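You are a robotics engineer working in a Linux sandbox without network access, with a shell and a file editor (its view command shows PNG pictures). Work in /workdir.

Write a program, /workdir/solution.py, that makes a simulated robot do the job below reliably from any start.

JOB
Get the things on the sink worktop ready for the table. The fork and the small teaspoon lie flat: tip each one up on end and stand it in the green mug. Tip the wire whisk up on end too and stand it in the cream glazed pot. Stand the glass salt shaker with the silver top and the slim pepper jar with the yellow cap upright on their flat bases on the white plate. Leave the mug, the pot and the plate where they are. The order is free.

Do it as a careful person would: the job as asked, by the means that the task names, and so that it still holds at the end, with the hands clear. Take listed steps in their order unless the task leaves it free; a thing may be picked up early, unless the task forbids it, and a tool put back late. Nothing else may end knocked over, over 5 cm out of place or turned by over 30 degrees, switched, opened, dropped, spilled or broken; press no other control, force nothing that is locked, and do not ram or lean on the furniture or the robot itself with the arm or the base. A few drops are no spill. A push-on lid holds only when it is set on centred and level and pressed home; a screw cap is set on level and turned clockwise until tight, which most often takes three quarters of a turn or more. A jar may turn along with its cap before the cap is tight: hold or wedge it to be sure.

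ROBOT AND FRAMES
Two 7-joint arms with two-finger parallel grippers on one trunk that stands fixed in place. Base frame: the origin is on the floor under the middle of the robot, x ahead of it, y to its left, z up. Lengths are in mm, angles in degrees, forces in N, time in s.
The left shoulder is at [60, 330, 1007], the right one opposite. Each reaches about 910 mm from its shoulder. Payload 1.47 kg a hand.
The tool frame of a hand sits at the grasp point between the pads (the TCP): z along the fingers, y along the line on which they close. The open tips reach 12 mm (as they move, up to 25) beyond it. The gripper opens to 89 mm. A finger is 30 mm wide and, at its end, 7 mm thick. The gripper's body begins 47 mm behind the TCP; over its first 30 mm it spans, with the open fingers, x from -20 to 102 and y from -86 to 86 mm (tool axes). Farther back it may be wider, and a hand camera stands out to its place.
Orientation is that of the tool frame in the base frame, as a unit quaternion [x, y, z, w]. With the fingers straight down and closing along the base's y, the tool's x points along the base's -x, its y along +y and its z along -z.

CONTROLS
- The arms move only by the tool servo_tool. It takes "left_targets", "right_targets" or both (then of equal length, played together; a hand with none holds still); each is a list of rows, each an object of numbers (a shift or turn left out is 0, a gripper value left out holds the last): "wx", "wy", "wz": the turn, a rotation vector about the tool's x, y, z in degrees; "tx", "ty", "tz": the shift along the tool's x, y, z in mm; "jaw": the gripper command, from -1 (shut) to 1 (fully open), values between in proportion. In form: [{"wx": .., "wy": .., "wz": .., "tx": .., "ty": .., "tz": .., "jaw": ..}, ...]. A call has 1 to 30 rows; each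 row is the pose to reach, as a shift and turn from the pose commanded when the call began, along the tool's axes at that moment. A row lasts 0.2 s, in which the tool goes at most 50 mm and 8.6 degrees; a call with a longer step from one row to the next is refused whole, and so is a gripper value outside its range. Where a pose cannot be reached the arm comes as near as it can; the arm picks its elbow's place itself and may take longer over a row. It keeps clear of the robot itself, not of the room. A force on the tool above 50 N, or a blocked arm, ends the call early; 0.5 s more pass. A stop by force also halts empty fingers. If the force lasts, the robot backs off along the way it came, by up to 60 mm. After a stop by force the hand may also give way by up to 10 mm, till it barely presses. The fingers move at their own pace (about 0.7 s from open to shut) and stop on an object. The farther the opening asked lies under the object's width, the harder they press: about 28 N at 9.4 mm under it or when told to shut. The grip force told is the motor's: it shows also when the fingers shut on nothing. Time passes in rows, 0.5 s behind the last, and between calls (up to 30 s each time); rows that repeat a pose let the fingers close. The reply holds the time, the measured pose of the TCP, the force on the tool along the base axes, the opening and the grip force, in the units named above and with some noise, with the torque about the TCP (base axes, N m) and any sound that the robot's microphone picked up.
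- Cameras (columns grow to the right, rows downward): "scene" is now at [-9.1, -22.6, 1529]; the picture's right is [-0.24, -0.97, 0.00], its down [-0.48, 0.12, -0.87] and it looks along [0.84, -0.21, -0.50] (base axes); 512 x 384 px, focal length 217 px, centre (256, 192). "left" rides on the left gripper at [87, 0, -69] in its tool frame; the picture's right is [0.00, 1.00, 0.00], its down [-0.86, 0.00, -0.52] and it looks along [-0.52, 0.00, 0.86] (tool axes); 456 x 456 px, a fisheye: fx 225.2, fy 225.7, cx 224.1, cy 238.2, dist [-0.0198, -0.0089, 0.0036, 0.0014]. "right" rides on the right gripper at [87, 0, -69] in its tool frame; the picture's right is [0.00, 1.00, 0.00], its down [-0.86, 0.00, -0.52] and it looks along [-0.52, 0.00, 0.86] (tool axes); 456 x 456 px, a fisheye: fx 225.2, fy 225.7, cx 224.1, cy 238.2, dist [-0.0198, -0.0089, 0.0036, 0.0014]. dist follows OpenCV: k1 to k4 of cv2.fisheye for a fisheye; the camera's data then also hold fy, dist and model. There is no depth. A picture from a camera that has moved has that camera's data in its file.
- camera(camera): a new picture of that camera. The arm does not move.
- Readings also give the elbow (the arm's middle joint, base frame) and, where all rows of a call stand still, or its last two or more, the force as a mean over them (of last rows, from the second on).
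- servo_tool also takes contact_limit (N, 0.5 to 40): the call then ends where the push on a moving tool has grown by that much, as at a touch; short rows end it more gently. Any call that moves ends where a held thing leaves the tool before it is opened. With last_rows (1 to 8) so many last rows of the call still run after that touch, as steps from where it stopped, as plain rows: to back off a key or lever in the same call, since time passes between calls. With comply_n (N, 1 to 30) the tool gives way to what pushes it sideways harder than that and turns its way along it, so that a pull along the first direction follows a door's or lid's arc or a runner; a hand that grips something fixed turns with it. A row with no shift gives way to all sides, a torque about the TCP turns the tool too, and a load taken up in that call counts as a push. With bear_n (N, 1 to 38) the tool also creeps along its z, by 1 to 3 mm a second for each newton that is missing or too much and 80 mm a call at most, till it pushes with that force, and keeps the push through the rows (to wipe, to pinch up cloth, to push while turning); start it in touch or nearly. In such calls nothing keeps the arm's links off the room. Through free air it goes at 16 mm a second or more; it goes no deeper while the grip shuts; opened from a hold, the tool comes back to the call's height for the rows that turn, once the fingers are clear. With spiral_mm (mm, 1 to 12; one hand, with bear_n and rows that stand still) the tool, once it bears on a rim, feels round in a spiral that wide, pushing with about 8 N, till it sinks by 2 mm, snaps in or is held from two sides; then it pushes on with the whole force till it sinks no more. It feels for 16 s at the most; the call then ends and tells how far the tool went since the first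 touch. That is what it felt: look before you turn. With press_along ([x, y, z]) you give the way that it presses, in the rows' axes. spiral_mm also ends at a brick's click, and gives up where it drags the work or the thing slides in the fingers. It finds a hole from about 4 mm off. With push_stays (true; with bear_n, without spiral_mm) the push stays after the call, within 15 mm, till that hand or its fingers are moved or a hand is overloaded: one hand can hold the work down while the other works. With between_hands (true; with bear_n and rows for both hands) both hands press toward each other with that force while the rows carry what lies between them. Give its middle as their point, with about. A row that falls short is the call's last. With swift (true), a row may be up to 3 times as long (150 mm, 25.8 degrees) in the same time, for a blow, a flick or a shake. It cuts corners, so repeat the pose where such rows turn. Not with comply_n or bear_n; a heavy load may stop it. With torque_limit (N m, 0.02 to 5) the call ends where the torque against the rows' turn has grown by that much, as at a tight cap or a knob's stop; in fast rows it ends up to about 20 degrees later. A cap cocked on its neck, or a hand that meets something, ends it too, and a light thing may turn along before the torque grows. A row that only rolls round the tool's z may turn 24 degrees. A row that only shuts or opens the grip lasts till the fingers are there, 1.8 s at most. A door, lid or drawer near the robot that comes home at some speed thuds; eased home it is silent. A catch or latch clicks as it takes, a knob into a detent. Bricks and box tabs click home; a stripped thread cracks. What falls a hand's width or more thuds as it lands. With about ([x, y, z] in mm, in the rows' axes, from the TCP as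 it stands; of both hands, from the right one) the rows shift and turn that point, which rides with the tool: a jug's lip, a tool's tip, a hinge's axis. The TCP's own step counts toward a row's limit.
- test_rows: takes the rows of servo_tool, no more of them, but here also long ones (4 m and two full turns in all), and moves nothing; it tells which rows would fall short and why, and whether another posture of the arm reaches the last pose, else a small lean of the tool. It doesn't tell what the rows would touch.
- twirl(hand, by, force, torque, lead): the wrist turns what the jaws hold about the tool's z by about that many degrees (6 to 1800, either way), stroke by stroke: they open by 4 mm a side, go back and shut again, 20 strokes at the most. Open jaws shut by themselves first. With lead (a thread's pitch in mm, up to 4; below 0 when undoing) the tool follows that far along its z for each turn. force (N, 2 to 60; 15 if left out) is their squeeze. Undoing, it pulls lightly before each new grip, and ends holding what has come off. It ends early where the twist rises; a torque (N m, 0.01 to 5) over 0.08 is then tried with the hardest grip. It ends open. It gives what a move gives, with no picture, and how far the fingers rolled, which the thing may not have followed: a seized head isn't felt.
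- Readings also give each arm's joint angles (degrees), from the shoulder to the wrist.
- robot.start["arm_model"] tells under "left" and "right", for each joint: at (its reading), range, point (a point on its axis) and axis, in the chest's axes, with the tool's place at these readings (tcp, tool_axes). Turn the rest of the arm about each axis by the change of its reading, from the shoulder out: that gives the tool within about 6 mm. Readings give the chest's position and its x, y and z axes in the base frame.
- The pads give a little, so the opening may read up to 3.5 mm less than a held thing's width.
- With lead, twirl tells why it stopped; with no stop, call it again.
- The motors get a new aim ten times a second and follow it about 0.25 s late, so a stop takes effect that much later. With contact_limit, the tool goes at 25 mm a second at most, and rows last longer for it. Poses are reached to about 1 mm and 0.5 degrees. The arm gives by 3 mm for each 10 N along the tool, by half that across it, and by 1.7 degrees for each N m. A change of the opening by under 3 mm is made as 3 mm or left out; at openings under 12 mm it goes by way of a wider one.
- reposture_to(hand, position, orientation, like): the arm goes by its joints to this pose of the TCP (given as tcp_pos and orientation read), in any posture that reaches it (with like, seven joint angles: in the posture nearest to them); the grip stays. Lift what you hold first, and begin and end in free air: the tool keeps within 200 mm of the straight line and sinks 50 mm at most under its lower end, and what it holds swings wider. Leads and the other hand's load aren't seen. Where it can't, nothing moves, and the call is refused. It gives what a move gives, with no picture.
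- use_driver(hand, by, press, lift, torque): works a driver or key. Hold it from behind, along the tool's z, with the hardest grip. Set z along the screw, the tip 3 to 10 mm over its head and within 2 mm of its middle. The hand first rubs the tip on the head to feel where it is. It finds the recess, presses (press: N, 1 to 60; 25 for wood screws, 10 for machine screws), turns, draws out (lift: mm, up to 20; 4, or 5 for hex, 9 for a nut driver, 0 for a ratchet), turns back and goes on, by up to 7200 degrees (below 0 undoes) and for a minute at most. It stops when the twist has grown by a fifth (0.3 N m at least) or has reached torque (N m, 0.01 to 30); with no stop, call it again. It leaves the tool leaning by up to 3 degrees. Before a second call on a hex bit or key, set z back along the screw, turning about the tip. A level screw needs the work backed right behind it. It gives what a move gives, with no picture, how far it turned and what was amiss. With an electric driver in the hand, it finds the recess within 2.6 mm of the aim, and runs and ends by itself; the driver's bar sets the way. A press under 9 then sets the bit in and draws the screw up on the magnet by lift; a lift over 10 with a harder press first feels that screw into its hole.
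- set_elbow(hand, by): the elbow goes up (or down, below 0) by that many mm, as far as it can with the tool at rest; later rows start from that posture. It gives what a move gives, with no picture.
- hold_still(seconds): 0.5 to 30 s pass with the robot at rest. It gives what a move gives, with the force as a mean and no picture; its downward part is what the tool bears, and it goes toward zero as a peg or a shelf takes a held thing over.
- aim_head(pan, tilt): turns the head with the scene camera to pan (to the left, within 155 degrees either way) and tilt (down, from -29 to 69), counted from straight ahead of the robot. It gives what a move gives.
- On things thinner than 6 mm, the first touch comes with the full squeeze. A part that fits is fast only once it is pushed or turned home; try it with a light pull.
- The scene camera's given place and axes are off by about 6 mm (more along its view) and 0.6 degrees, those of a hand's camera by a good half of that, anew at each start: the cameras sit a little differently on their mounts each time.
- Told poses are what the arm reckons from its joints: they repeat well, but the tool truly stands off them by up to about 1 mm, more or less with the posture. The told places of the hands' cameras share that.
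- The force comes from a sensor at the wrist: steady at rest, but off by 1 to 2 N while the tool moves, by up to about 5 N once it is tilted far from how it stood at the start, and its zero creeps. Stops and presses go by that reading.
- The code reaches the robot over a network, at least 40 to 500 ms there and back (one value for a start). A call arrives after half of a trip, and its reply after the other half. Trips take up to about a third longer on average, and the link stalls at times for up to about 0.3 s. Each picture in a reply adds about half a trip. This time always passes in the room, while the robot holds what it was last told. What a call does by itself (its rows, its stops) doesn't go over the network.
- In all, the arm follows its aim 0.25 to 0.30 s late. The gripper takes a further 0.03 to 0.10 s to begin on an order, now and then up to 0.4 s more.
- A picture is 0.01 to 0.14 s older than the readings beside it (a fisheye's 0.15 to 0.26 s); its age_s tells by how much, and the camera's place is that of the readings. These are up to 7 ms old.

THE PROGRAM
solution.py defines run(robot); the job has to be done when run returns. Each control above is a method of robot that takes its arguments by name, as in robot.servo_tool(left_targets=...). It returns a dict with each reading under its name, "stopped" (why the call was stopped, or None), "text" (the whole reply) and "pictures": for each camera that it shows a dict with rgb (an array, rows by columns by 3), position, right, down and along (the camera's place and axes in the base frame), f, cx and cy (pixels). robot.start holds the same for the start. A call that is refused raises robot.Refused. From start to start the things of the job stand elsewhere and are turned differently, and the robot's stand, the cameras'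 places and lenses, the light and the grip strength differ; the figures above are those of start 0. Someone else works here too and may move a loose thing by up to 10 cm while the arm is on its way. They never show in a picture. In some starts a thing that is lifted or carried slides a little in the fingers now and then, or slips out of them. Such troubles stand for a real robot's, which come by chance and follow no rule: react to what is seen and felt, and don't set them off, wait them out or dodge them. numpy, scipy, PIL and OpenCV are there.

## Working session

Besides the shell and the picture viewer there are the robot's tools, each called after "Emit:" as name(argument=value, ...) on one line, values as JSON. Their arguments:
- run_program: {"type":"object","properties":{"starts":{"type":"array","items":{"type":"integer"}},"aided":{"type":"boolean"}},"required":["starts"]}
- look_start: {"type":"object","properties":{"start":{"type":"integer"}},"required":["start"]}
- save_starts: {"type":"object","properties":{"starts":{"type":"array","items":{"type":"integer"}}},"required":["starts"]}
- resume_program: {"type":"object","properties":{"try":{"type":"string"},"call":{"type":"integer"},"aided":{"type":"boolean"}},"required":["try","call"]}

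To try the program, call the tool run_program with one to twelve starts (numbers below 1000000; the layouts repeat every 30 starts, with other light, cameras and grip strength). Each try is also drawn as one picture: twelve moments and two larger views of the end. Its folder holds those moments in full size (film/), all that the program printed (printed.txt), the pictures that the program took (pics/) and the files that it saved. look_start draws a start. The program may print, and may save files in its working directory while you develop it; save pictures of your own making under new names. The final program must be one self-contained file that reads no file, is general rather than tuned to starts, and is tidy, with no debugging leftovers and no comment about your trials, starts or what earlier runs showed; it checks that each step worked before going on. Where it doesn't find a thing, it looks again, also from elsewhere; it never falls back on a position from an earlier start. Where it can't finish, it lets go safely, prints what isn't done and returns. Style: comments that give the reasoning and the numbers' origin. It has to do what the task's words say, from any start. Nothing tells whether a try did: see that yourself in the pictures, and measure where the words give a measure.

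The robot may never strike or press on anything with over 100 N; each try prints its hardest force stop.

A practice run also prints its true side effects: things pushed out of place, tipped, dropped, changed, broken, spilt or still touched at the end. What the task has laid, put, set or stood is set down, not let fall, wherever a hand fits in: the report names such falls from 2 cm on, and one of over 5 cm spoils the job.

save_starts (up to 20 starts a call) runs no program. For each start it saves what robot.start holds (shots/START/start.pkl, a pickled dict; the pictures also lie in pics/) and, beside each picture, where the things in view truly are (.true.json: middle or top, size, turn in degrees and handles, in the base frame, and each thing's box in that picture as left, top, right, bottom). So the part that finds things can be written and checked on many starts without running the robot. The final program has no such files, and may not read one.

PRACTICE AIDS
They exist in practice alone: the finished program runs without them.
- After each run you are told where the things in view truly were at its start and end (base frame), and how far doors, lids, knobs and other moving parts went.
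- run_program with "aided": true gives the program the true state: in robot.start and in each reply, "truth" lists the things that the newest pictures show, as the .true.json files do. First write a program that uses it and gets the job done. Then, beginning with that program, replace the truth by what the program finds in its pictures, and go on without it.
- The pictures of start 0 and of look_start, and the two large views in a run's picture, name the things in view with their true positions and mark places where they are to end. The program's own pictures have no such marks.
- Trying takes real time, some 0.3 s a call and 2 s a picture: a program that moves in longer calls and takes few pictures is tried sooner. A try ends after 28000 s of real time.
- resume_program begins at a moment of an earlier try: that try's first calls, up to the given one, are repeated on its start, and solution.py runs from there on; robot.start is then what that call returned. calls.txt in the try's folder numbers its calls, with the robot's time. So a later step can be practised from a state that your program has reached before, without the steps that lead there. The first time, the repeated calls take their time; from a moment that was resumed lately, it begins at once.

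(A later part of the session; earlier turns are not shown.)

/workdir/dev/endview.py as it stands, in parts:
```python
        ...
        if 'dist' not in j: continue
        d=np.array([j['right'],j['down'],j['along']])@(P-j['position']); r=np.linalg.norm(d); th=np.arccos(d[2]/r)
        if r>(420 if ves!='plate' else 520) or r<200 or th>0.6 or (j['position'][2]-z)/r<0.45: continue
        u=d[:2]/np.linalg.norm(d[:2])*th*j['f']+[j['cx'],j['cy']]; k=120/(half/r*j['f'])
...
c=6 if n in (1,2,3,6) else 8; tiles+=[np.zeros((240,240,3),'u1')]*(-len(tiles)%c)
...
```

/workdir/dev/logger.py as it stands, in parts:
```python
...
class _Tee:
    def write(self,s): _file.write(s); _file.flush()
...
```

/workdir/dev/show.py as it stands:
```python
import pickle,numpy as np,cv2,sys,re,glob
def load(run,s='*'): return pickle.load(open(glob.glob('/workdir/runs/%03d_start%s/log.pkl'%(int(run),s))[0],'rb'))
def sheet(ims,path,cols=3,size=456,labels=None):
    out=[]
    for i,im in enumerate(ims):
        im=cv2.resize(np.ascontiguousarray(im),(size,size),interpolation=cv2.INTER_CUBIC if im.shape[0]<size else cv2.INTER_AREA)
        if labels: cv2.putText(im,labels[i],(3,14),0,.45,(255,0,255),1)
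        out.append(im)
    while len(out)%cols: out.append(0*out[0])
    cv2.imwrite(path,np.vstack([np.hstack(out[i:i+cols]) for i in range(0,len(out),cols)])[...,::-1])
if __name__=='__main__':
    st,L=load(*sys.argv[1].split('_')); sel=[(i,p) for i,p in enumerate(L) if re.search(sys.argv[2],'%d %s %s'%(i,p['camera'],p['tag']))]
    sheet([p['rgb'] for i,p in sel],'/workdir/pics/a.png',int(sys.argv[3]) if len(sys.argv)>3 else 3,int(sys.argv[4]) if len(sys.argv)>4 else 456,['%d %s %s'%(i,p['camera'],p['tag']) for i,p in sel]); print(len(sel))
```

View /workdir/pics/a.png

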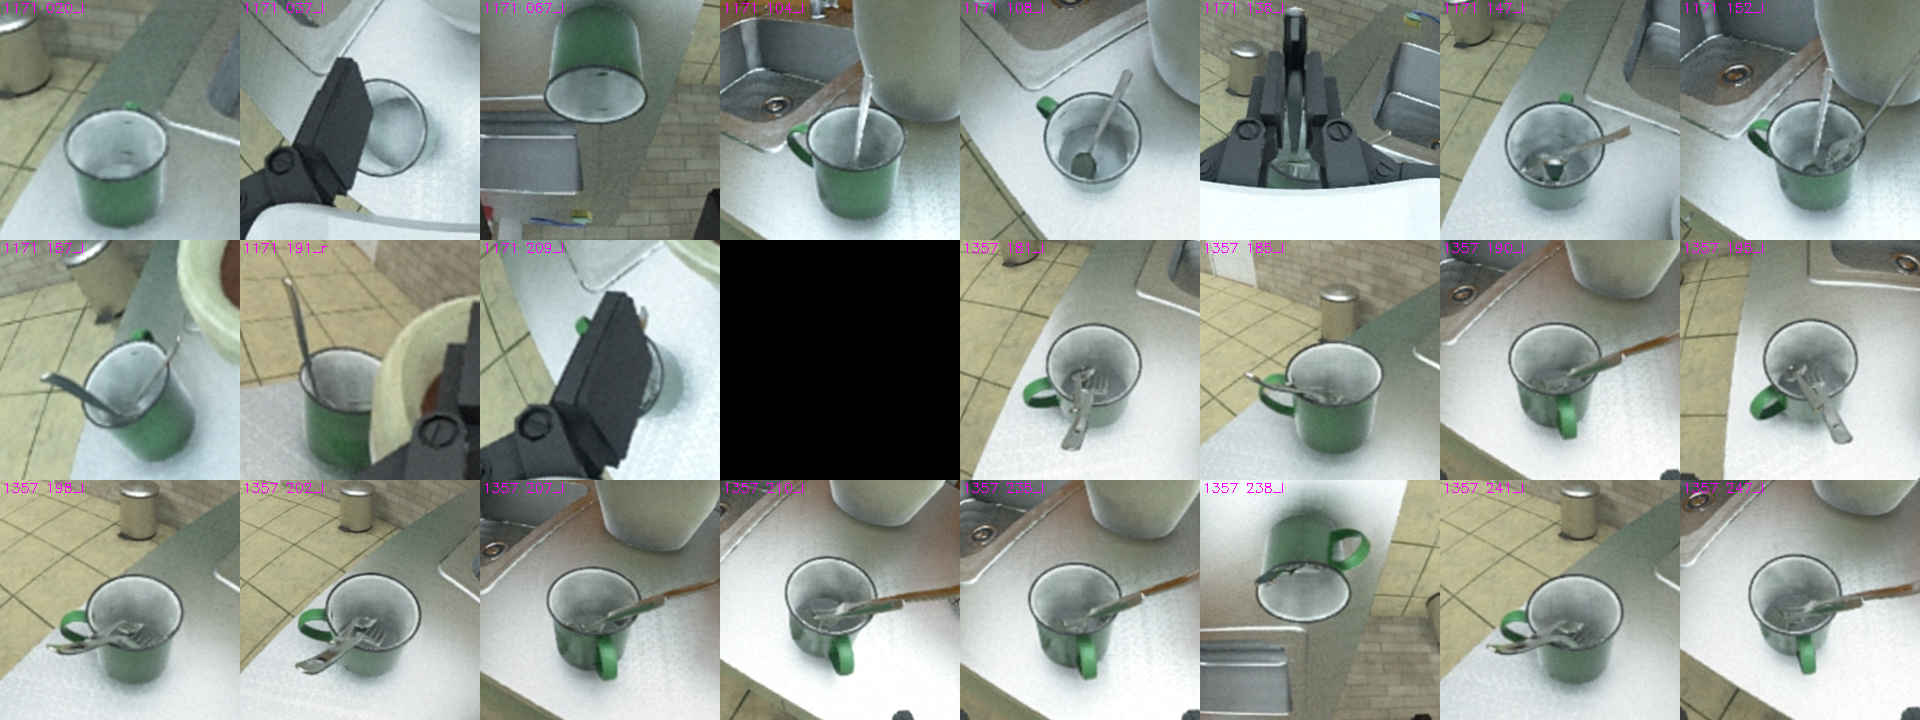

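```bash
cd /workdir/dev; export OMP_NUM_THREADS=1; python3 - <<'E'
import cv2,numpy as np
a=cv2.imread('/workdir/pics/a.png')
t=[a[480:720,240:480],a[480:720,720:960],a[240:480,1680:1920]]
cv2.imwrite('/workdir/pics/b.png',np.hstack([cv2.resize(x[40:220,30:240],None,fx=2.4,fy=2.4,interpolation=cv2.INTER_CUBIC) for x in t]))
E
python3 endview.py 036 pot 1 1016:889,-216 1047:879,-120 1078:839,-235 1109:799,-311 1140:826,59 1171:893,-120 1202:810,-184 1233:807,236 1264:872,-239 1295:854,-165 1326:873,203 1357:861,-185; cp ../pics/a.png ../pics/c.png
python3 endview.py 036 plate 1 1016:579,-357 1047:631,-187 1078:590,-251 1109:540,-335 1140:883,-356 1171:652,-226 1202:558,-258 1233:817,-59 1264:590,-299 1295:570,-202 1326:820,-2 1357:590,-237
python3 -c "
import cv2,numpy as np; cv2.imwrite('/workdir/pics/a.png',np.vstack([cv2.imread('/workdir/pics/c.png'),cv2.imread('/workdir/pics/a.png')]))"
```

```text
(no output)
```

View /workdir/pics/b.png

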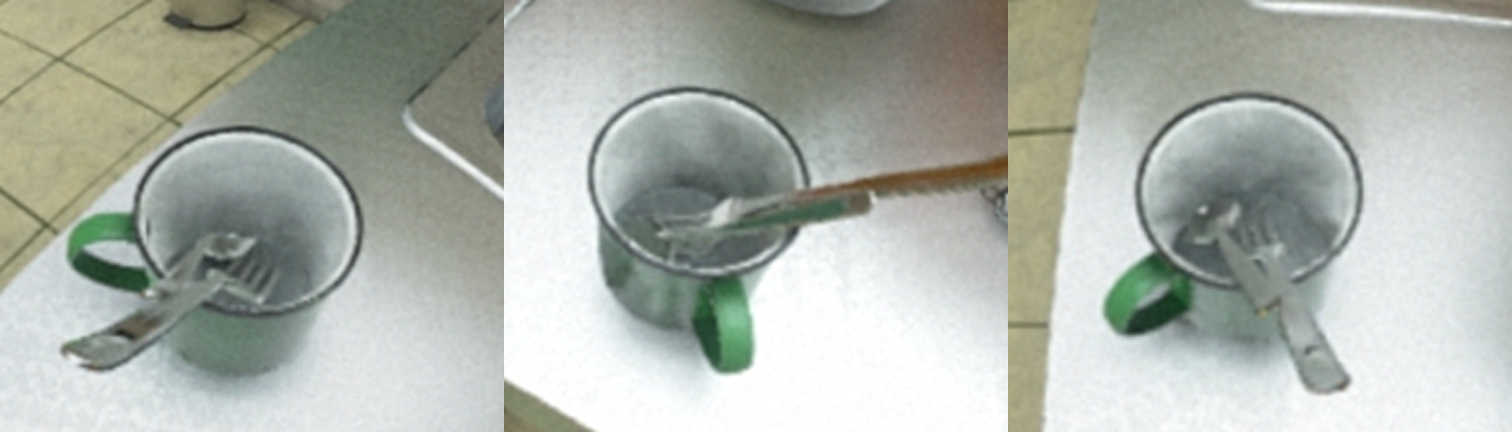

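View /workdir/pics/a.png

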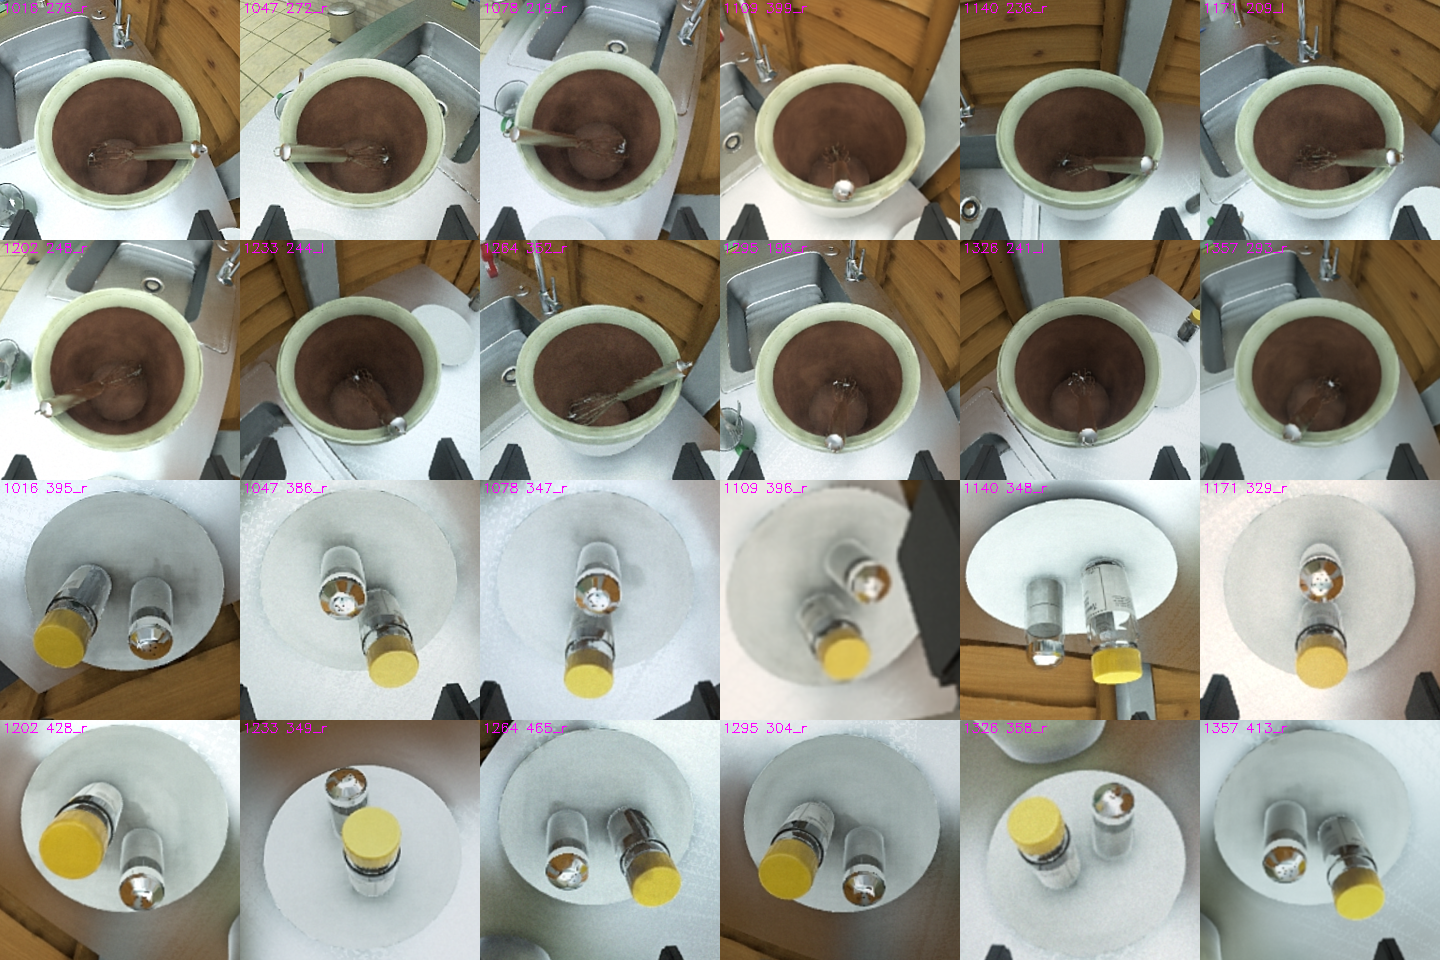

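```bash
cd /workdir/dev; export OMP_NUM_THREADS=1; cat > when.py <<'E'
import sys,glob,json,cv2,numpy as np
rows=[]
for a in sys.argv[1:]:
    run,xyz=a.split(':'); P=np.array(list(map(float,xyz.split(',')))); j=json.load(open(f'/workdir/runs/{run}/pics/000_scene.json'))
    d=np.array([j['right'],j['down'],j['along']])@(P-j['position']); u=d[:2]/d[2]*j['f']+[j['cx'],j['cy']]; k=120/(190/d[2]*j['f']); t=[]
    for f in sorted(glob.glob(f'/workdir/runs/{run}/film/*.png')):
        im=cv2.imread(f); s=im.shape[1]/512
        im=cv2.warpAffine(im,np.array([[k/s,0,120-k*u[0]],[0,k/s,120-k*u[1]]]),(240,240),flags=cv2.INTER_CUBIC)
        cv2.drawMarker(im,(120,120),(0,0,255),0,200,1); cv2.putText(im,run[-4:]+' '+f.split('_')[-1][:-4],(2,14),0,.5,(255,0,255),1); t.append(im)
    rows+=[np.hstack(t[:6]),np.hstack(t[6:12])]
cv2.imwrite('/workdir/pics/a.png',np.vstack(rows))
E
python3 when.py 036_start1202:542,-258,925 036_start1326:912,240,1017; grep -c . ../runs/036_start1326/calls.txt; grep -v 'reposture_to\|hold_still\|camera' ../runs/036_start1202/calls.txt | cut -c1-120 | grep -v 'servo_tool$' | head
```

```text
317
```

View /workdir/pics/a.png

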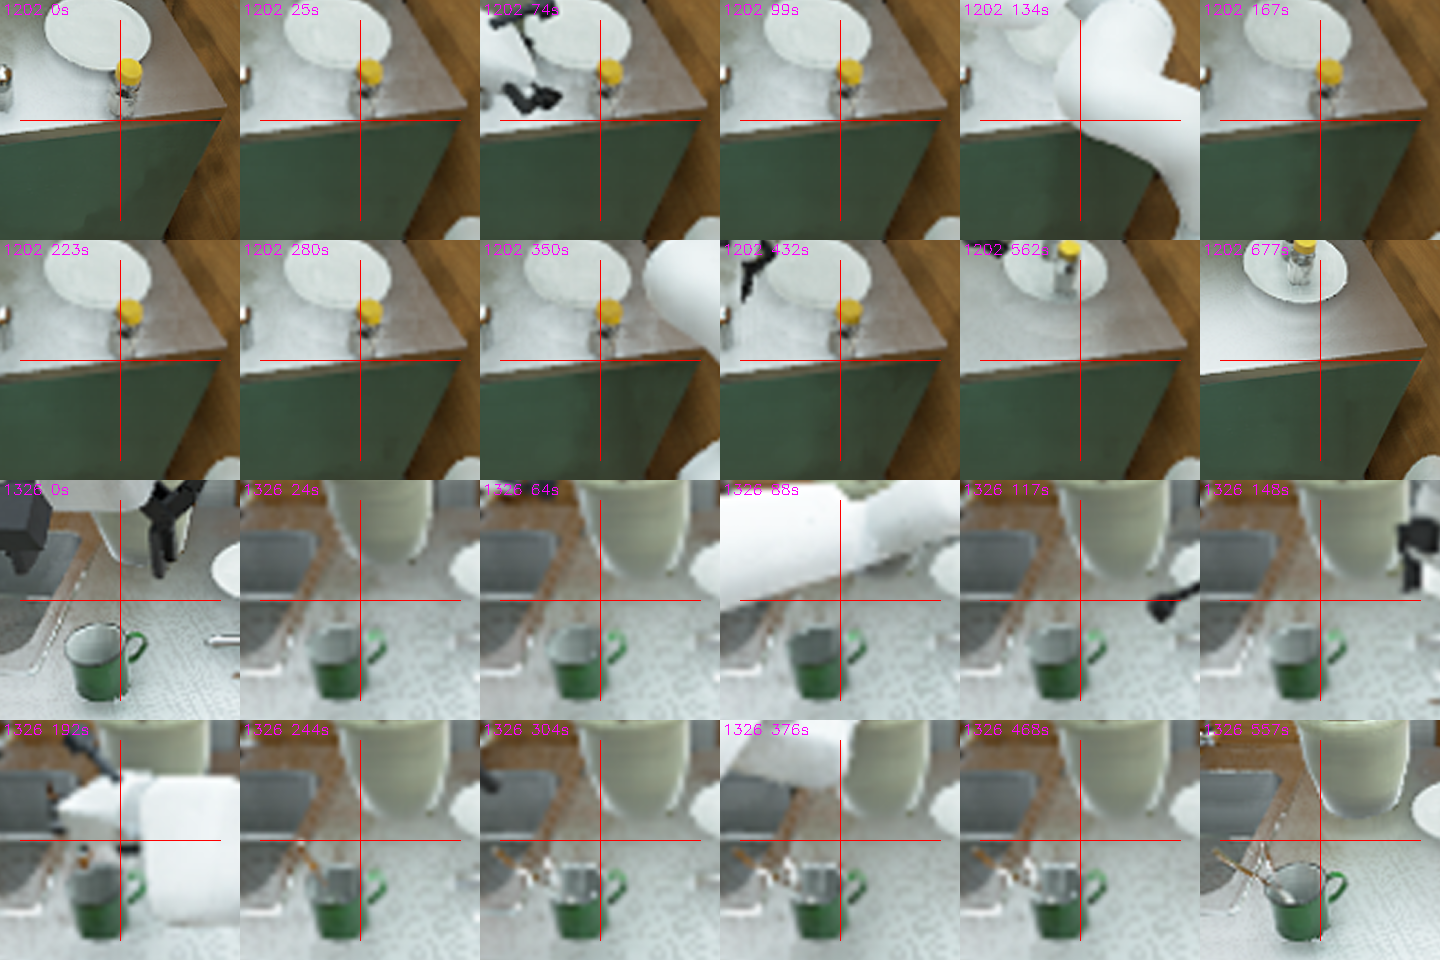

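```bash
cd /workdir/dev; export OMP_NUM_THREADS=1; python3 - <<'E'
import glob,json,cv2,numpy as np
from show import sheet
fs=[f for f in sorted(glob.glob('/workdir/runs/036_start1202/pics/*.png')) if int(f.split('/')[-1][:3])>=248]
print(len(fs)); ims=[cv2.imread(f)[...,::-1] for f in fs]
sheet(ims[:32],'/workdir/pics/a.png',8,240,[f.split('/')[-1][:5] for f in fs[:32]])
E
awk '$1>=225' ../runs/036_start1202/calls.txt | awk '{printf "%s:%s%s ", $1,int($2),substr($4,1,1)}' | cut -c1-1600
```

```text
39
225:431s 226:432s 227:433s 228:435h 229:435c 230:437s 231:439h 232:439c 233:442s 234:443h 235:443c 236:446s 237:447s 238:448s 239:449s 240:450s 241:452s 242:453s 243:454s 244:455s 245:456h 246:456c 247:457h 248:458c 249:460s 250:463s 251:464h 252:464c 253:465h 254:466c 255:468s 256:470s 257:471s 258:474r 259:476r 260:477r 261:479s 262:480h 263:481c 264:485r 265:486r 266:488r 267:489h 268:490c 269:494r 270:496r 271:498r 272:499h 273:499c 274:504r 275:507s 276:509r 277:512r 278:514s 279:515h 280:516c 281:518s 282:519s 283:521s 284:522h 285:522c 286:525s 287:526h 288:526c 289:529s 290:530h 291:530c 292:533s 293:534s 294:535s 295:536s 296:538s 297:539s 298:540s 299:541s 300:542s 301:543h 302:543c 303:545h 304:545c 305:548s 306:550h 307:550c 308:551h 309:551c 310:554s 311:556s 312:557s 313:560r 314:562s 315:563h 316:563c 317:568r 318:571r 319:574r 320:575h 321:575c 322:577r 323:578h 324:579c 325:583r 326:585r 327:587r 328:588h 329:589c 330:591r 331:593h 332:593c 333:595r 334:597h 335:597c 336:600r 337:601h 338:601c 339:605s 340:608r 341:610s 342:611h 343:611c 344:614s 345:615s 346:617s 347:618h 348:618c 349:621s 350:622h 351:622c 352:625s 353:626h 354:627c 355:629s 356:630s 357:631s 358:632s 359:633s 360:634s 361:636h 362:636c 363:637h 364:637c 365:641s 366:642h 367:643c 368:644h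 369:644c 370:647s 371:649s 372:650s 373:652r 374:654s 375:655h 376:655c 377:659r 378:660h 379:660c 380:665r 381:666h 382:666c 383:671r 384:674r 385:677r 
```

View /workdir/pics/a.png

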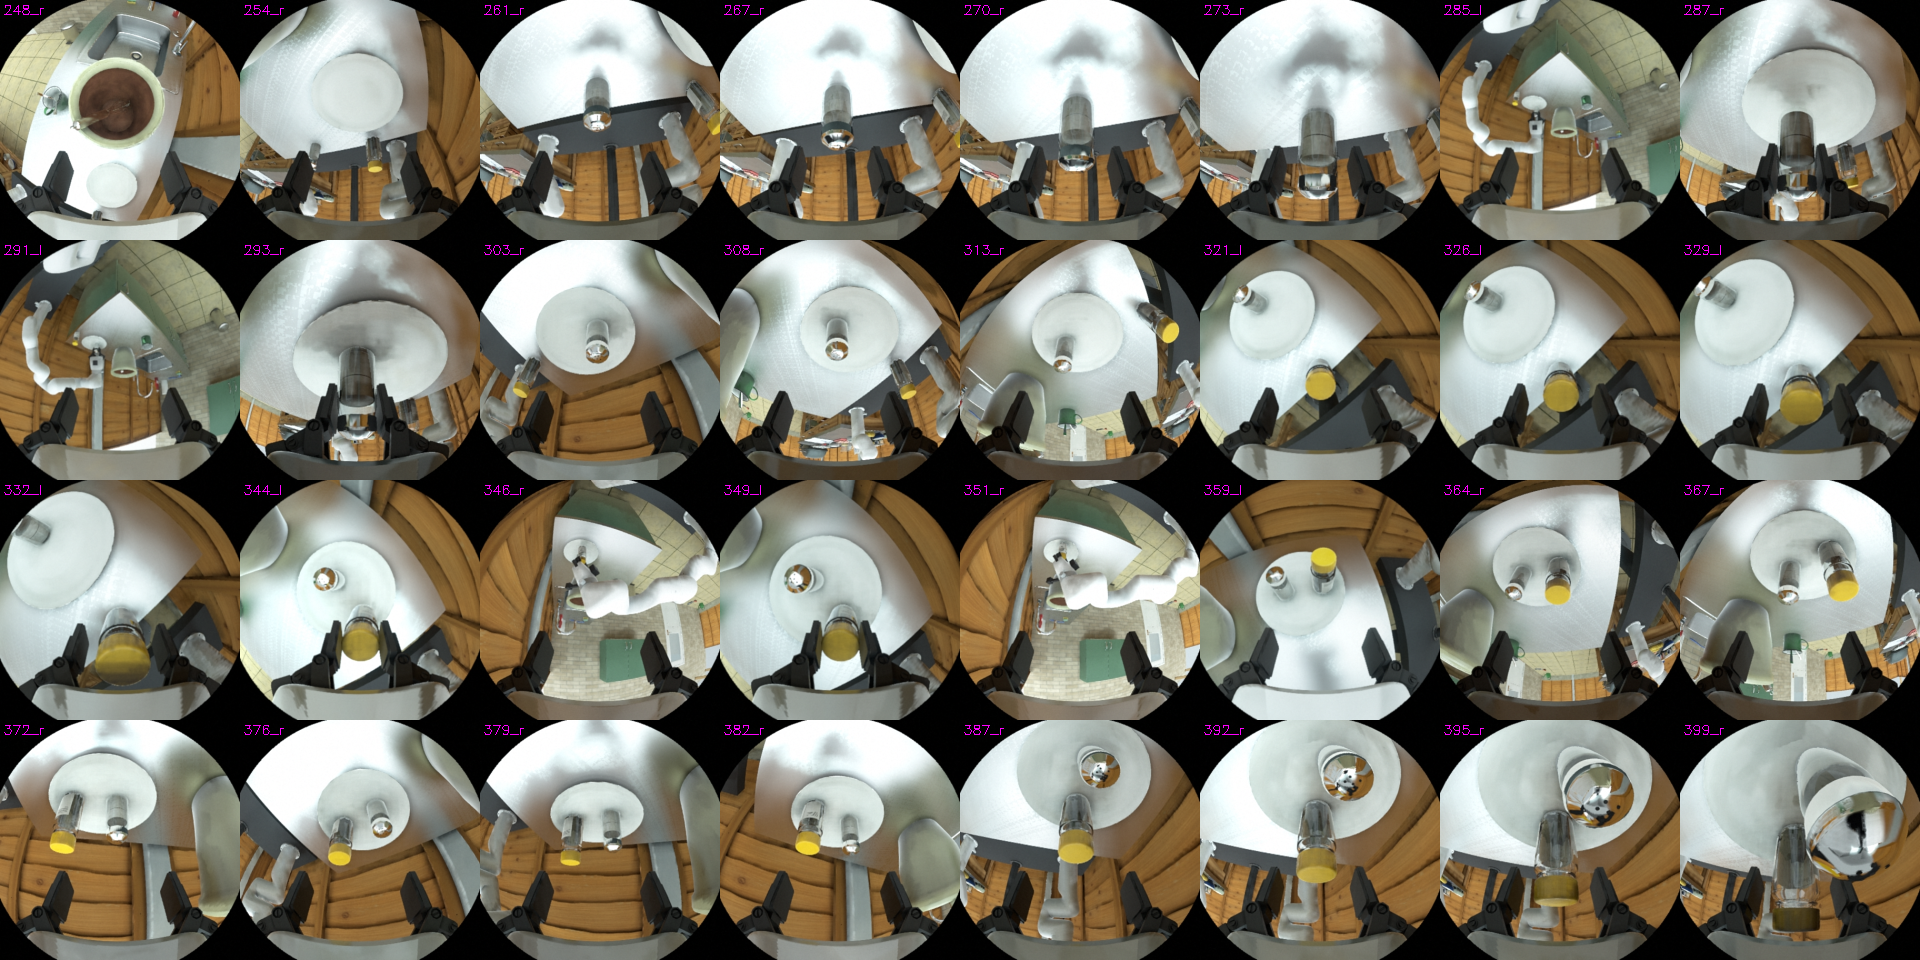

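Emit:
run_program(starts=[2018,2049,2080,2111,2142,2173,2204,2235,2266,2297,2328,2359])

```text
start 2018: the program ran to its end; ended at 491 s after 286 calls; force stops 0; side effects: none; picture: runs/037_start2018/film.png
truly, at the start (base frame, mm): teaspoon middle [540.0, 171.0, 917.0], turned -180.0 degrees; enamel mug middle [771.0, 106.0, 950.0], turned 164.0 degrees; fork middle [540.0, 116.0, 921.0], turned -180.0 degrees; whisk middle [488.0, 45.0, 937.0], turned -5.0 degrees; glazed plant pot middle [836.0, -180.0, 1017.0], turned -100.0 degrees; spice jar middle [426.0, -113.0, 960.0], turned -55.0 degrees; side plate top [590.0, -139.0, 916.0], turned 90.0 degrees; salt shaker middle [421.0, -203.0, 954.0], turned 40.0 degrees; lid middle [426.0, -113.0, 1004.0], turned -55.0 degrees
truly, at the end (base frame, mm): teaspoon middle [816.0, 104.0, 976.0], turned 171.0 degrees; enamel mug middle [771.0, 105.0, 950.0], turned 164.0 degrees; fork middle [809.0, 78.0, 987.0], turned 142.0 degrees; whisk middle [811.0, -183.0, 1038.0], turned -12.0 degrees; glazed plant pot middle [836.0, -180.0, 1017.0], turned -100.0 degrees; spice jar middle [559.0, -138.0, 966.0], turned -61.0 degrees; side plate top [590.0, -139.0, 916.0], turned 90.0 degrees; salt shaker middle [619.0, -141.0, 960.0], turned 55.0 degrees
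truly, parts that move: sink unit cupboard door turns from 0 (shut) to 94 (open) degrees: 0 at the start, 0 to 0 on the way, 0 at the end

start 2049: the program ran to its end; ended at 560 s after 292 calls; force stops 0; side effects: none; picture: runs/037_start2049/film.png
truly, at the start (base frame, mm): teaspoon middle [645.0, 145.0, 917.0], turned -171.0 degrees; enamel mug middle [809.0, 122.0, 950.0], turned -25.0 degrees; fork middle [572.0, 85.0, 921.0], turned -180.0 degrees; whisk middle [572.0, 20.0, 937.0], turned 180.0 degrees; glazed plant pot middle [868.0, -159.0, 1017.0], turned 81.0 degrees; spice jar middle [385.0, -261.0, 960.0], turned 105.0 degrees; side plate top [605.0, -160.0, 916.0], turned 81.0 degrees; salt shaker middle [419.0, -95.0, 954.0], turned -120.0 degrees; lid middle [385.0, -261.0, 1004.0], turned 105.0 degrees
truly, at the end (base frame, mm): teaspoon middle [827.0, 129.0, 976.0], turned 161.0 degrees; enamel mug middle [809.0, 121.0, 950.0], turned -25.0 degrees; fork middle [820.0, 104.0, 988.0], turned 146.0 degrees; whisk middle [848.0, -143.0, 1036.0], turned -29.0 degrees; glazed plant pot middle [868.0, -159.0, 1017.0], turned 82.0 degrees; spice jar middle [574.0, -161.0, 966.0], turned 120.0 degrees; side plate top [605.0, -160.0, 916.0], turned 81.0 degrees; salt shaker middle [636.0, -159.0, 960.0], turned -120.0 degrees
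truly, parts that move: sink unit cupboard door turns from 0 (shut) to 94 (open) degrees: 0 at the start, 0 to 0 on the way, 0 at the end

start 2080: the program ran to its end; ended at 498 s after 282 calls; force stops 0; side effects: none; picture: runs/037_start2080/film.png
truly, at the start (base frame, mm): teaspoon middle [562.0, 134.0, 917.0], turned 76.0 degrees; enamel mug middle [879.0, 135.0, 950.0], turned -135.0 degrees; fork middle [707.0, 105.0, 921.0], turned -76.0 degrees; whisk middle [540.0, -117.0, 937.0], turned 180.0 degrees; glazed plant pot middle [899.0, -260.0, 1017.0], turned -81.0 degrees; spice jar middle [389.0, -409.0, 960.0], turned -118.0 degrees; side plate top [590.0, -307.0, 916.0], turned 90.0 degrees; salt shaker middle [400.0, -216.0, 954.0], turned 107.0 degrees; lid middle [389.0, -409.0, 1004.0], turned -118.0 degrees
truly, at the end (base frame, mm): enamel mug middle [880.0, 135.0, 950.0], turned -134.0 degrees; glazed plant pot middle [899.0, -260.0, 1017.0], turned -81.0 degrees; spice jar middle [568.0, -287.0, 966.0], turned -109.0 degrees; side plate top [590.0, -307.0, 916.0], turned 90.0 degrees; salt shaker middle [611.0, -329.0, 960.0], turned 112.0 degrees
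truly, parts that move: sink unit cupboard door turns from 0 (shut) to 94 (open) degrees: 0 at the start, 0 to 0 on the way, 0 at the end; tap lever turns from 0 (shut) to 40 (open) degrees: -0 at the start, -0 to -0 on the way, -0 at the end; tap spout turns from 0 (shut) to 60 (open) degrees: 0 at the start, 0 to 0 on the way, 0 at the end

start 2111: the program ran to its end; ended at 433 s after 265 calls; force stops 0; side effects: none; picture: runs/037_start2111/film.png
truly, at the start (base frame, mm): teaspoon middle [601.0, 140.0, 917.0], turned -86.0 degrees; enamel mug middle [887.0, 66.0, 950.0], turned -168.0 degrees; fork middle [540.0, 35.0, 921.0], turned -180.0 degrees; whisk middle [540.0, -30.0, 937.0], turned -180.0 degrees; glazed plant pot middle [858.0, -158.0, 1017.0], turned -111.0 degrees; spice jar middle [398.0, -392.0, 960.0], turned -55.0 degrees; side plate top [560.0, -204.0, 916.0], turned 73.0 degrees; salt shaker middle [400.0, 93.0, 954.0], turned 12.0 degrees; lid middle [398.0, -392.0, 1004.0], turned -55.0 degrees
truly, at the end (base frame, mm): teaspoon middle [928.0, 79.0, 974.0], turned 164.0 degrees; enamel mug middle [887.0, 66.0, 950.0], turned -168.0 degrees; fork middle [925.0, 45.0, 988.0], turned 142.0 degrees; whisk middle [834.0, -146.0, 1035.0], turned -26.0 degrees; glazed plant pot middle [858.0, -158.0, 1017.0], turned -111.0 degrees; spice jar middle [530.0, -204.0, 966.0], turned 10.0 degrees; side plate top [560.0, -204.0, 916.0], turned 73.0 degrees; salt shaker middle [591.0, -203.0, 960.0], turned -47.0 degrees
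truly, parts that move: sink unit cupboard door turns from 0 (shut) to 94 (open) degrees: 0 at the start, 0 to 0 on the way, 0 at the end

start 2142: the program ran to its end; ended at 460 s after 284 calls; force stops 0; side effects: none; picture: runs/037_start2142/film.png
truly, at the start (base frame, mm): teaspoon middle [587.0, 111.0, 917.0], turned 46.0 degrees; enamel mug middle [902.0, 42.0, 950.0], turned -62.0 degrees; fork middle [540.0, -7.0, 921.0], turned -180.0 degrees; whisk middle [540.0, -72.0, 937.0], turned 180.0 degrees; glazed plant pot middle [878.0, -187.0, 1017.0], turned 74.0 degrees; spice jar middle [381.0, -248.0, 960.0], turned -11.0 degrees; side plate top [611.0, -229.0, 916.0], turned -90.0 degrees; salt shaker middle [492.0, 73.0, 954.0], turned -99.0 degrees; lid middle [381.0, -248.0, 1004.0], turned -11.0 degrees
truly, at the end (base frame, mm): enamel mug middle [902.0, 42.0, 950.0], turned -62.0 degrees; fork middle [914.0, 82.0, 987.0], turned -122.0 degrees; glazed plant pot middle [878.0, -187.0, 1017.0], turned 74.0 degrees; spice jar middle [581.0, -232.0, 966.0], turned -2.0 degrees; side plate top [611.0, -229.0, 916.0], turned -91.0 degrees; salt shaker middle [641.0, -231.0, 960.0], turned -149.0 degrees
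truly, parts that move: sink unit cupboard door turns from 0 (shut) to 94 (open) degrees: 0 at the start, 0 to 0 on the way, 0 at the end

start 2173: the program ran to its end; ended at 637 s after 317 calls; force stops 0; side effects: none; picture: runs/037_start2173/film.png
truly, at the start (base frame, mm): teaspoon middle [531.0, 144.0, 917.0], turned -166.0 degrees; enamel mug middle [866.0, 105.0, 950.0], turned -167.0 degrees; fork middle [619.0, 85.0, 921.0], turned -180.0 degrees; whisk middle [619.0, 20.0, 937.0], turned -180.0 degrees; glazed plant pot middle [909.0, -120.0, 1017.0], turned 90.0 degrees; spice jar middle [425.0, -310.0, 960.0], turned -77.0 degrees; side plate top [671.0, -147.0, 916.0], turned -3.0 degrees; salt shaker middle [383.0, -64.0, 954.0], turned 46.0 degrees; lid middle [425.0, -310.0, 1004.0], turned -77.0 degrees
truly, at the end (base frame, mm): teaspoon middle [911.0, 109.0, 974.0], turned -148.0 degrees; enamel mug middle [868.0, 104.0, 950.0], turned -167.0 degrees; fork middle [897.0, 76.0, 989.0], turned 129.0 degrees; whisk middle [854.0, -81.0, 1042.0], turned 48.0 degrees; glazed plant pot middle [876.0, -75.0, 1017.0], turned 90.0 degrees; spice jar middle [641.0, -147.0, 966.0], turned -52.0 degrees; salt shaker middle [700.0, -145.0, 960.0], turned 65.0 degrees
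truly, parts that move: sink unit cupboard door turns from 0 (shut) to 94 (open) degrees: 0 at the start, 0 to 0 on the way, 0 at the end; tap spout turns from 0 (shut) to 60 (open) degrees: 0 at the start, 0 to 0 on the way, 0 at the end

start 2204: the program ran to its end; ended at 498 s after 296 calls; force stops 0; side effects: none; picture: runs/037_start2204/film.png
truly, at the start (base frame, mm): teaspoon middle [514.0, 143.0, 917.0], turned 147.0 degrees; enamel mug middle [812.0, 60.0, 950.0], turned -72.0 degrees; fork middle [540.0, 22.0, 921.0], turned -180.0 degrees; whisk middle [540.0, -43.0, 937.0], turned -180.0 degrees; glazed plant pot middle [891.0, -158.0, 1017.0], turned 73.0 degrees; spice jar middle [446.0, -296.0, 960.0], turned -55.0 degrees; side plate top [623.0, -330.0, 916.0], turned 89.0 degrees; salt shaker middle [450.0, -132.0, 954.0], turned 25.0 degrees; lid middle [446.0, -296.0, 1004.0], turned -55.0 degrees
truly, at the end (base frame, mm): teaspoon middle [840.0, 74.0, 977.0], turned 172.0 degrees; enamel mug middle [813.0, 59.0, 950.0], turned -72.0 degrees; fork middle [839.0, 58.0, 989.0], turned 166.0 degrees; glazed plant pot middle [891.0, -158.0, 1017.0], turned 73.0 degrees; spice jar middle [603.0, -307.0, 966.0], turned -30.0 degrees; side plate top [623.0, -330.0, 916.0], turned 89.0 degrees; salt shaker middle [642.0, -352.0, 960.0], turned 26.0 degrees
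truly, parts that move: sink unit cupboard door turns from 0 (shut) to 94 (open) degrees: 0 at the start, 0 to 0 on the way, 0 at the end; tap lever turns from 0 (shut) to 40 (open) degrees: -0 at the start, -0 to -0 on the way, -0 at the end; tap spout turns from 0 (shut) to 60 (open) degrees: 0 at the start, 0 to 0 on the way, 0 at the end

start 2235: the program ran to its end; ended at 432 s after 270 calls; force stops 0; side effects: none; picture: runs/037_start2235/film.png
truly, at the start (base frame, mm): teaspoon middle [352.0, 128.0, 917.0], turned 106.0 degrees; enamel mug middle [864.0, 58.0, 950.0], turned -126.0 degrees; fork middle [542.0, 51.0, 921.0], turned -1.0 degrees; whisk middle [490.0, -19.0, 937.0], turned 180.0 degrees; glazed plant pot middle [824.0, -182.0, 1017.0], turned -125.0 degrees; spice jar middle [347.0, -358.0, 960.0], turned -161.0 degrees; side plate top [532.0, -263.0, 916.0], turned -13.0 degrees; salt shaker middle [338.0, -144.0, 954.0], turned -151.0 degrees; lid middle [347.0, -358.0, 1004.0], turned -161.0 degrees
truly, at the end (base frame, mm): enamel mug middle [866.0, 58.0, 950.0], turned -128.0 degrees; fork middle [904.0, 53.0, 988.0], turned 142.0 degrees; whisk middle [803.0, -186.0, 1043.0], turned -26.0 degrees; glazed plant pot middle [824.0, -182.0, 1017.0], turned -125.0 degrees; spice jar middle [512.0, -243.0, 966.0], turned -135.0 degrees; side plate top [532.0, -263.0, 916.0], turned -13.0 degrees; salt shaker middle [554.0, -283.0, 960.0], turned -161.0 degrees
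truly, parts that move: sink unit cupboard door turns from 0 (shut) to 94 (open) degrees: 0 at the start, 0 to 0 on the way, 0 at the end; tap spout turns from 0 (shut) to 60 (open) degrees: 0 at the start, 0 to 0 on the way, 0 at the end

start 2266: the program ran to its end; ended at 562 s after 331 calls; force stops 0; side effects: none; picture: runs/037_start2266/film.png
truly, at the start (base frame, mm): teaspoon middle [448.0, 133.0, 917.0], turned 179.0 degrees; enamel mug middle [838.0, 49.0, 950.0], turned 13.0 degrees; fork middle [501.0, 85.0, 921.0], turned -180.0 degrees; whisk middle [596.0, -7.0, 937.0], turned 180.0 degrees; glazed plant pot middle [827.0, -273.0, 1017.0], turned 140.0 degrees; spice jar middle [396.0, -347.0, 960.0], turned -26.0 degrees; side plate top [553.0, -196.0, 916.0], turned 178.0 degrees; salt shaker middle [384.0, -223.0, 954.0], turned 31.0 degrees; lid middle [396.0, -347.0, 1004.0], turned -26.0 degrees
truly, at the end (base frame, mm): teaspoon middle [835.0, 47.0, 965.0], turned -172.0 degrees; enamel mug middle [838.0, 49.0, 950.0], turned 13.0 degrees; fork middle [817.0, 90.0, 1010.0], turned -78.0 degrees; whisk middle [803.0, -264.0, 1036.0], turned -16.0 degrees; glazed plant pot middle [827.0, -273.0, 1017.0], turned 140.0 degrees; spice jar middle [523.0, -196.0, 966.0], turned -1.0 degrees; salt shaker middle [583.0, -196.0, 960.0], turned 57.0 degrees
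truly, parts that move: sink unit cupboard door turns from 0 (shut) to 94 (open) degrees: 0 at the start, 0 to 0 on the way, 0 at the end

start 2297: the program ran to its end; ended at 555 s after 304 calls; force stops 0; side effects: none; picture: runs/037_start2297/film.png
truly, at the start (base frame, mm): teaspoon middle [540.0, 176.0, 917.0], turned -180.0 degrees; enamel mug middle [891.0, 101.0, 950.0], turned -15.0 degrees; fork middle [650.0, 128.0, 921.0], turned -1.0 degrees; whisk middle [540.0, 56.0, 937.0], turned 180.0 degrees; glazed plant pot middle [875.0, -157.0, 1017.0], turned -143.0 degrees; spice jar middle [646.0, -89.0, 960.0], turned -95.0 degrees; side plate top [509.0, -308.0, 916.0], turned -155.0 degrees; salt shaker middle [386.0, -83.0, 954.0], turned 111.0 degrees
truly, at the end (base frame, mm): teaspoon middle [905.0, 91.0, 975.0], turned 157.0 degrees; enamel mug middle [893.0, 101.0, 950.0], turned -15.0 degrees; fork middle [911.0, 102.0, 989.0], turned 167.0 degrees; whisk middle [853.0, -161.0, 1042.0], turned 37.0 degrees; glazed plant pot middle [875.0, -157.0, 1017.0], turned -143.0 degrees; spice jar middle [487.0, -283.0, 966.0], turned -128.0 degrees; side plate top [509.0, -308.0, 916.0], turned -155.0 degrees; salt shaker middle [530.0, -328.0, 960.0], turned 106.0 degrees
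truly, parts that move: sink unit cupboard door turns from 0 (shut) to 94 (open) degrees: 0 at the start, 0 to 0 on the way, 0 at the end; tap lever turns from 0 (shut) to 40 (open) degrees: -0 at the start, -0 to -0 on the way, -0 at the end; tap spout turns from 0 (shut) to 60 (open) degrees: 0 at the start, 0 to 0 on the way, 0 at the end

start 2328: the program ran to its end; ended at 499 s after 300 calls; force stops 0; side effects: none; picture: runs/037_start2328/film.png
truly, at the start (base frame, mm): teaspoon middle [645.0, 140.0, 917.0], turned -16.0 degrees; enamel mug middle [889.0, 79.0, 950.0], turned 89.0 degrees; fork middle [490.0, 46.0, 921.0], turned -180.0 degrees; whisk middle [440.0, -11.0, 937.0], turned 179.0 degrees; glazed plant pot middle [848.0, -156.0, 1017.0], turned 8.0 degrees; spice jar middle [338.0, -94.0, 960.0], turned -174.0 degrees; side plate top [588.0, -199.0, 916.0], turned 18.0 degrees; salt shaker middle [364.0, -292.0, 954.0], turned 10.0 degrees; lid middle [338.0, -94.0, 1004.0], turned -174.0 degrees
truly, at the end (base frame, mm): enamel mug middle [889.0, 79.0, 950.0], turned 88.0 degrees; whisk middle [834.0, -170.0, 1040.0], turned 59.0 degrees; glazed plant pot middle [848.0, -156.0, 1017.0], turned 8.0 degrees; spice jar middle [557.0, -198.0, 966.0], turned 150.0 degrees; side plate top [588.0, -199.0, 916.0], turned 18.0 degrees; salt shaker middle [619.0, -198.0, 960.0], turned 35.0 degrees
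truly, parts that move: sink unit cupboard door turns from 0 (shut) to 94 (open) degrees: 0 at the start, 0 to 0 on the way, 0 at the end; tap spout turns from 0 (shut) to 60 (open) degrees: 0 at the start, 0 to 0 on the way, 0 at the end; tap lever turns from 0 (shut) to 40 (open) degrees: -0 at the start, -0 to -0 on the way, -0 at the end
the fingers met something over the teaspoon

start 2359: the program ran to its end; ended at 542 s after 324 calls; force stops 0; side effects: none; picture: runs/037_start2359/film.png
truly, at the start (base frame, mm): teaspoon middle [647.0, 159.0, 917.0], turned 5.0 degrees; enamel mug middle [858.0, 94.0, 950.0], turned 173.0 degrees; fork middle [540.0, 114.0, 921.0], turned -180.0 degrees; whisk middle [540.0, 49.0, 937.0], turned 180.0 degrees; glazed plant pot middle [857.0, -223.0, 1017.0], turned 8.0 degrees; spice jar middle [457.0, -307.0, 960.0], turned -64.0 degrees; side plate top [615.0, -169.0, 916.0], turned 178.0 degrees; salt shaker middle [398.0, 128.0, 954.0], turned -130.0 degrees; lid middle [457.0, -307.0, 1004.0], turned -64.0 degrees
truly, at the end (base frame, mm): teaspoon middle [894.0, 95.0, 968.0], turned 171.0 degrees; enamel mug middle [864.0, 93.0, 950.0], turned 170.0 degrees; fork middle [910.0, 81.0, 986.0], turned 162.0 degrees; whisk middle [837.0, -205.0, 1035.0], turned -51.0 degrees; glazed plant pot middle [857.0, -223.0, 1017.0], turned 9.0 degrees; spice jar middle [585.0, -169.0, 966.0], turned -39.0 degrees; salt shaker middle [646.0, -168.0, 960.0], turned -167.0 degrees
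truly, parts that move: sink unit cupboard door turns from 0 (shut) to 94 (open) degrees: 0 at the start, 0 to 0 on the way, 0 at the end
the teaspoon slipped out
```

```bash
cd /workdir/dev; export OMP_NUM_THREADS=1; python3 - <<'E'
s=open('endview.py').read()
s=s.replace("if r>(420 if ves!='plate' else 520) or r<200 or th>0.6 or","if r>(340 if ves!='plate' else 520) or r<230 or th>0.42 or")
open('endview.py','w').write(s)
E
python3 endview.py 037 mug 2 2018:771,105 2049:809,121 2080:880,135 2111:887,66 2142:902,42 2173:868,104 2204:813,59 2235:866,58 2266:838,49 2297:893,101 2328:889,79 2359:864,93; cp ../pics/a.png ../pics/b.png
python3 endview.py 037 pot 1 2018:836,-180 2049:868,-159 2080:899,-260 2111:858,-158 2142:878,-187 2173:876,-75 2204:891,-158 2235:824,-182 2266:827,-273 2297:875,-157 2328:848,-156 2359:857,-223
python3 -c "
import cv2,numpy as np; cv2.imwrite('/workdir/pics/a.png',np.vstack([cv2.imread('/workdir/pics/b.png'),cv2.imread('/workdir/pics/a.png')]))"
```

```text
(no output)
```

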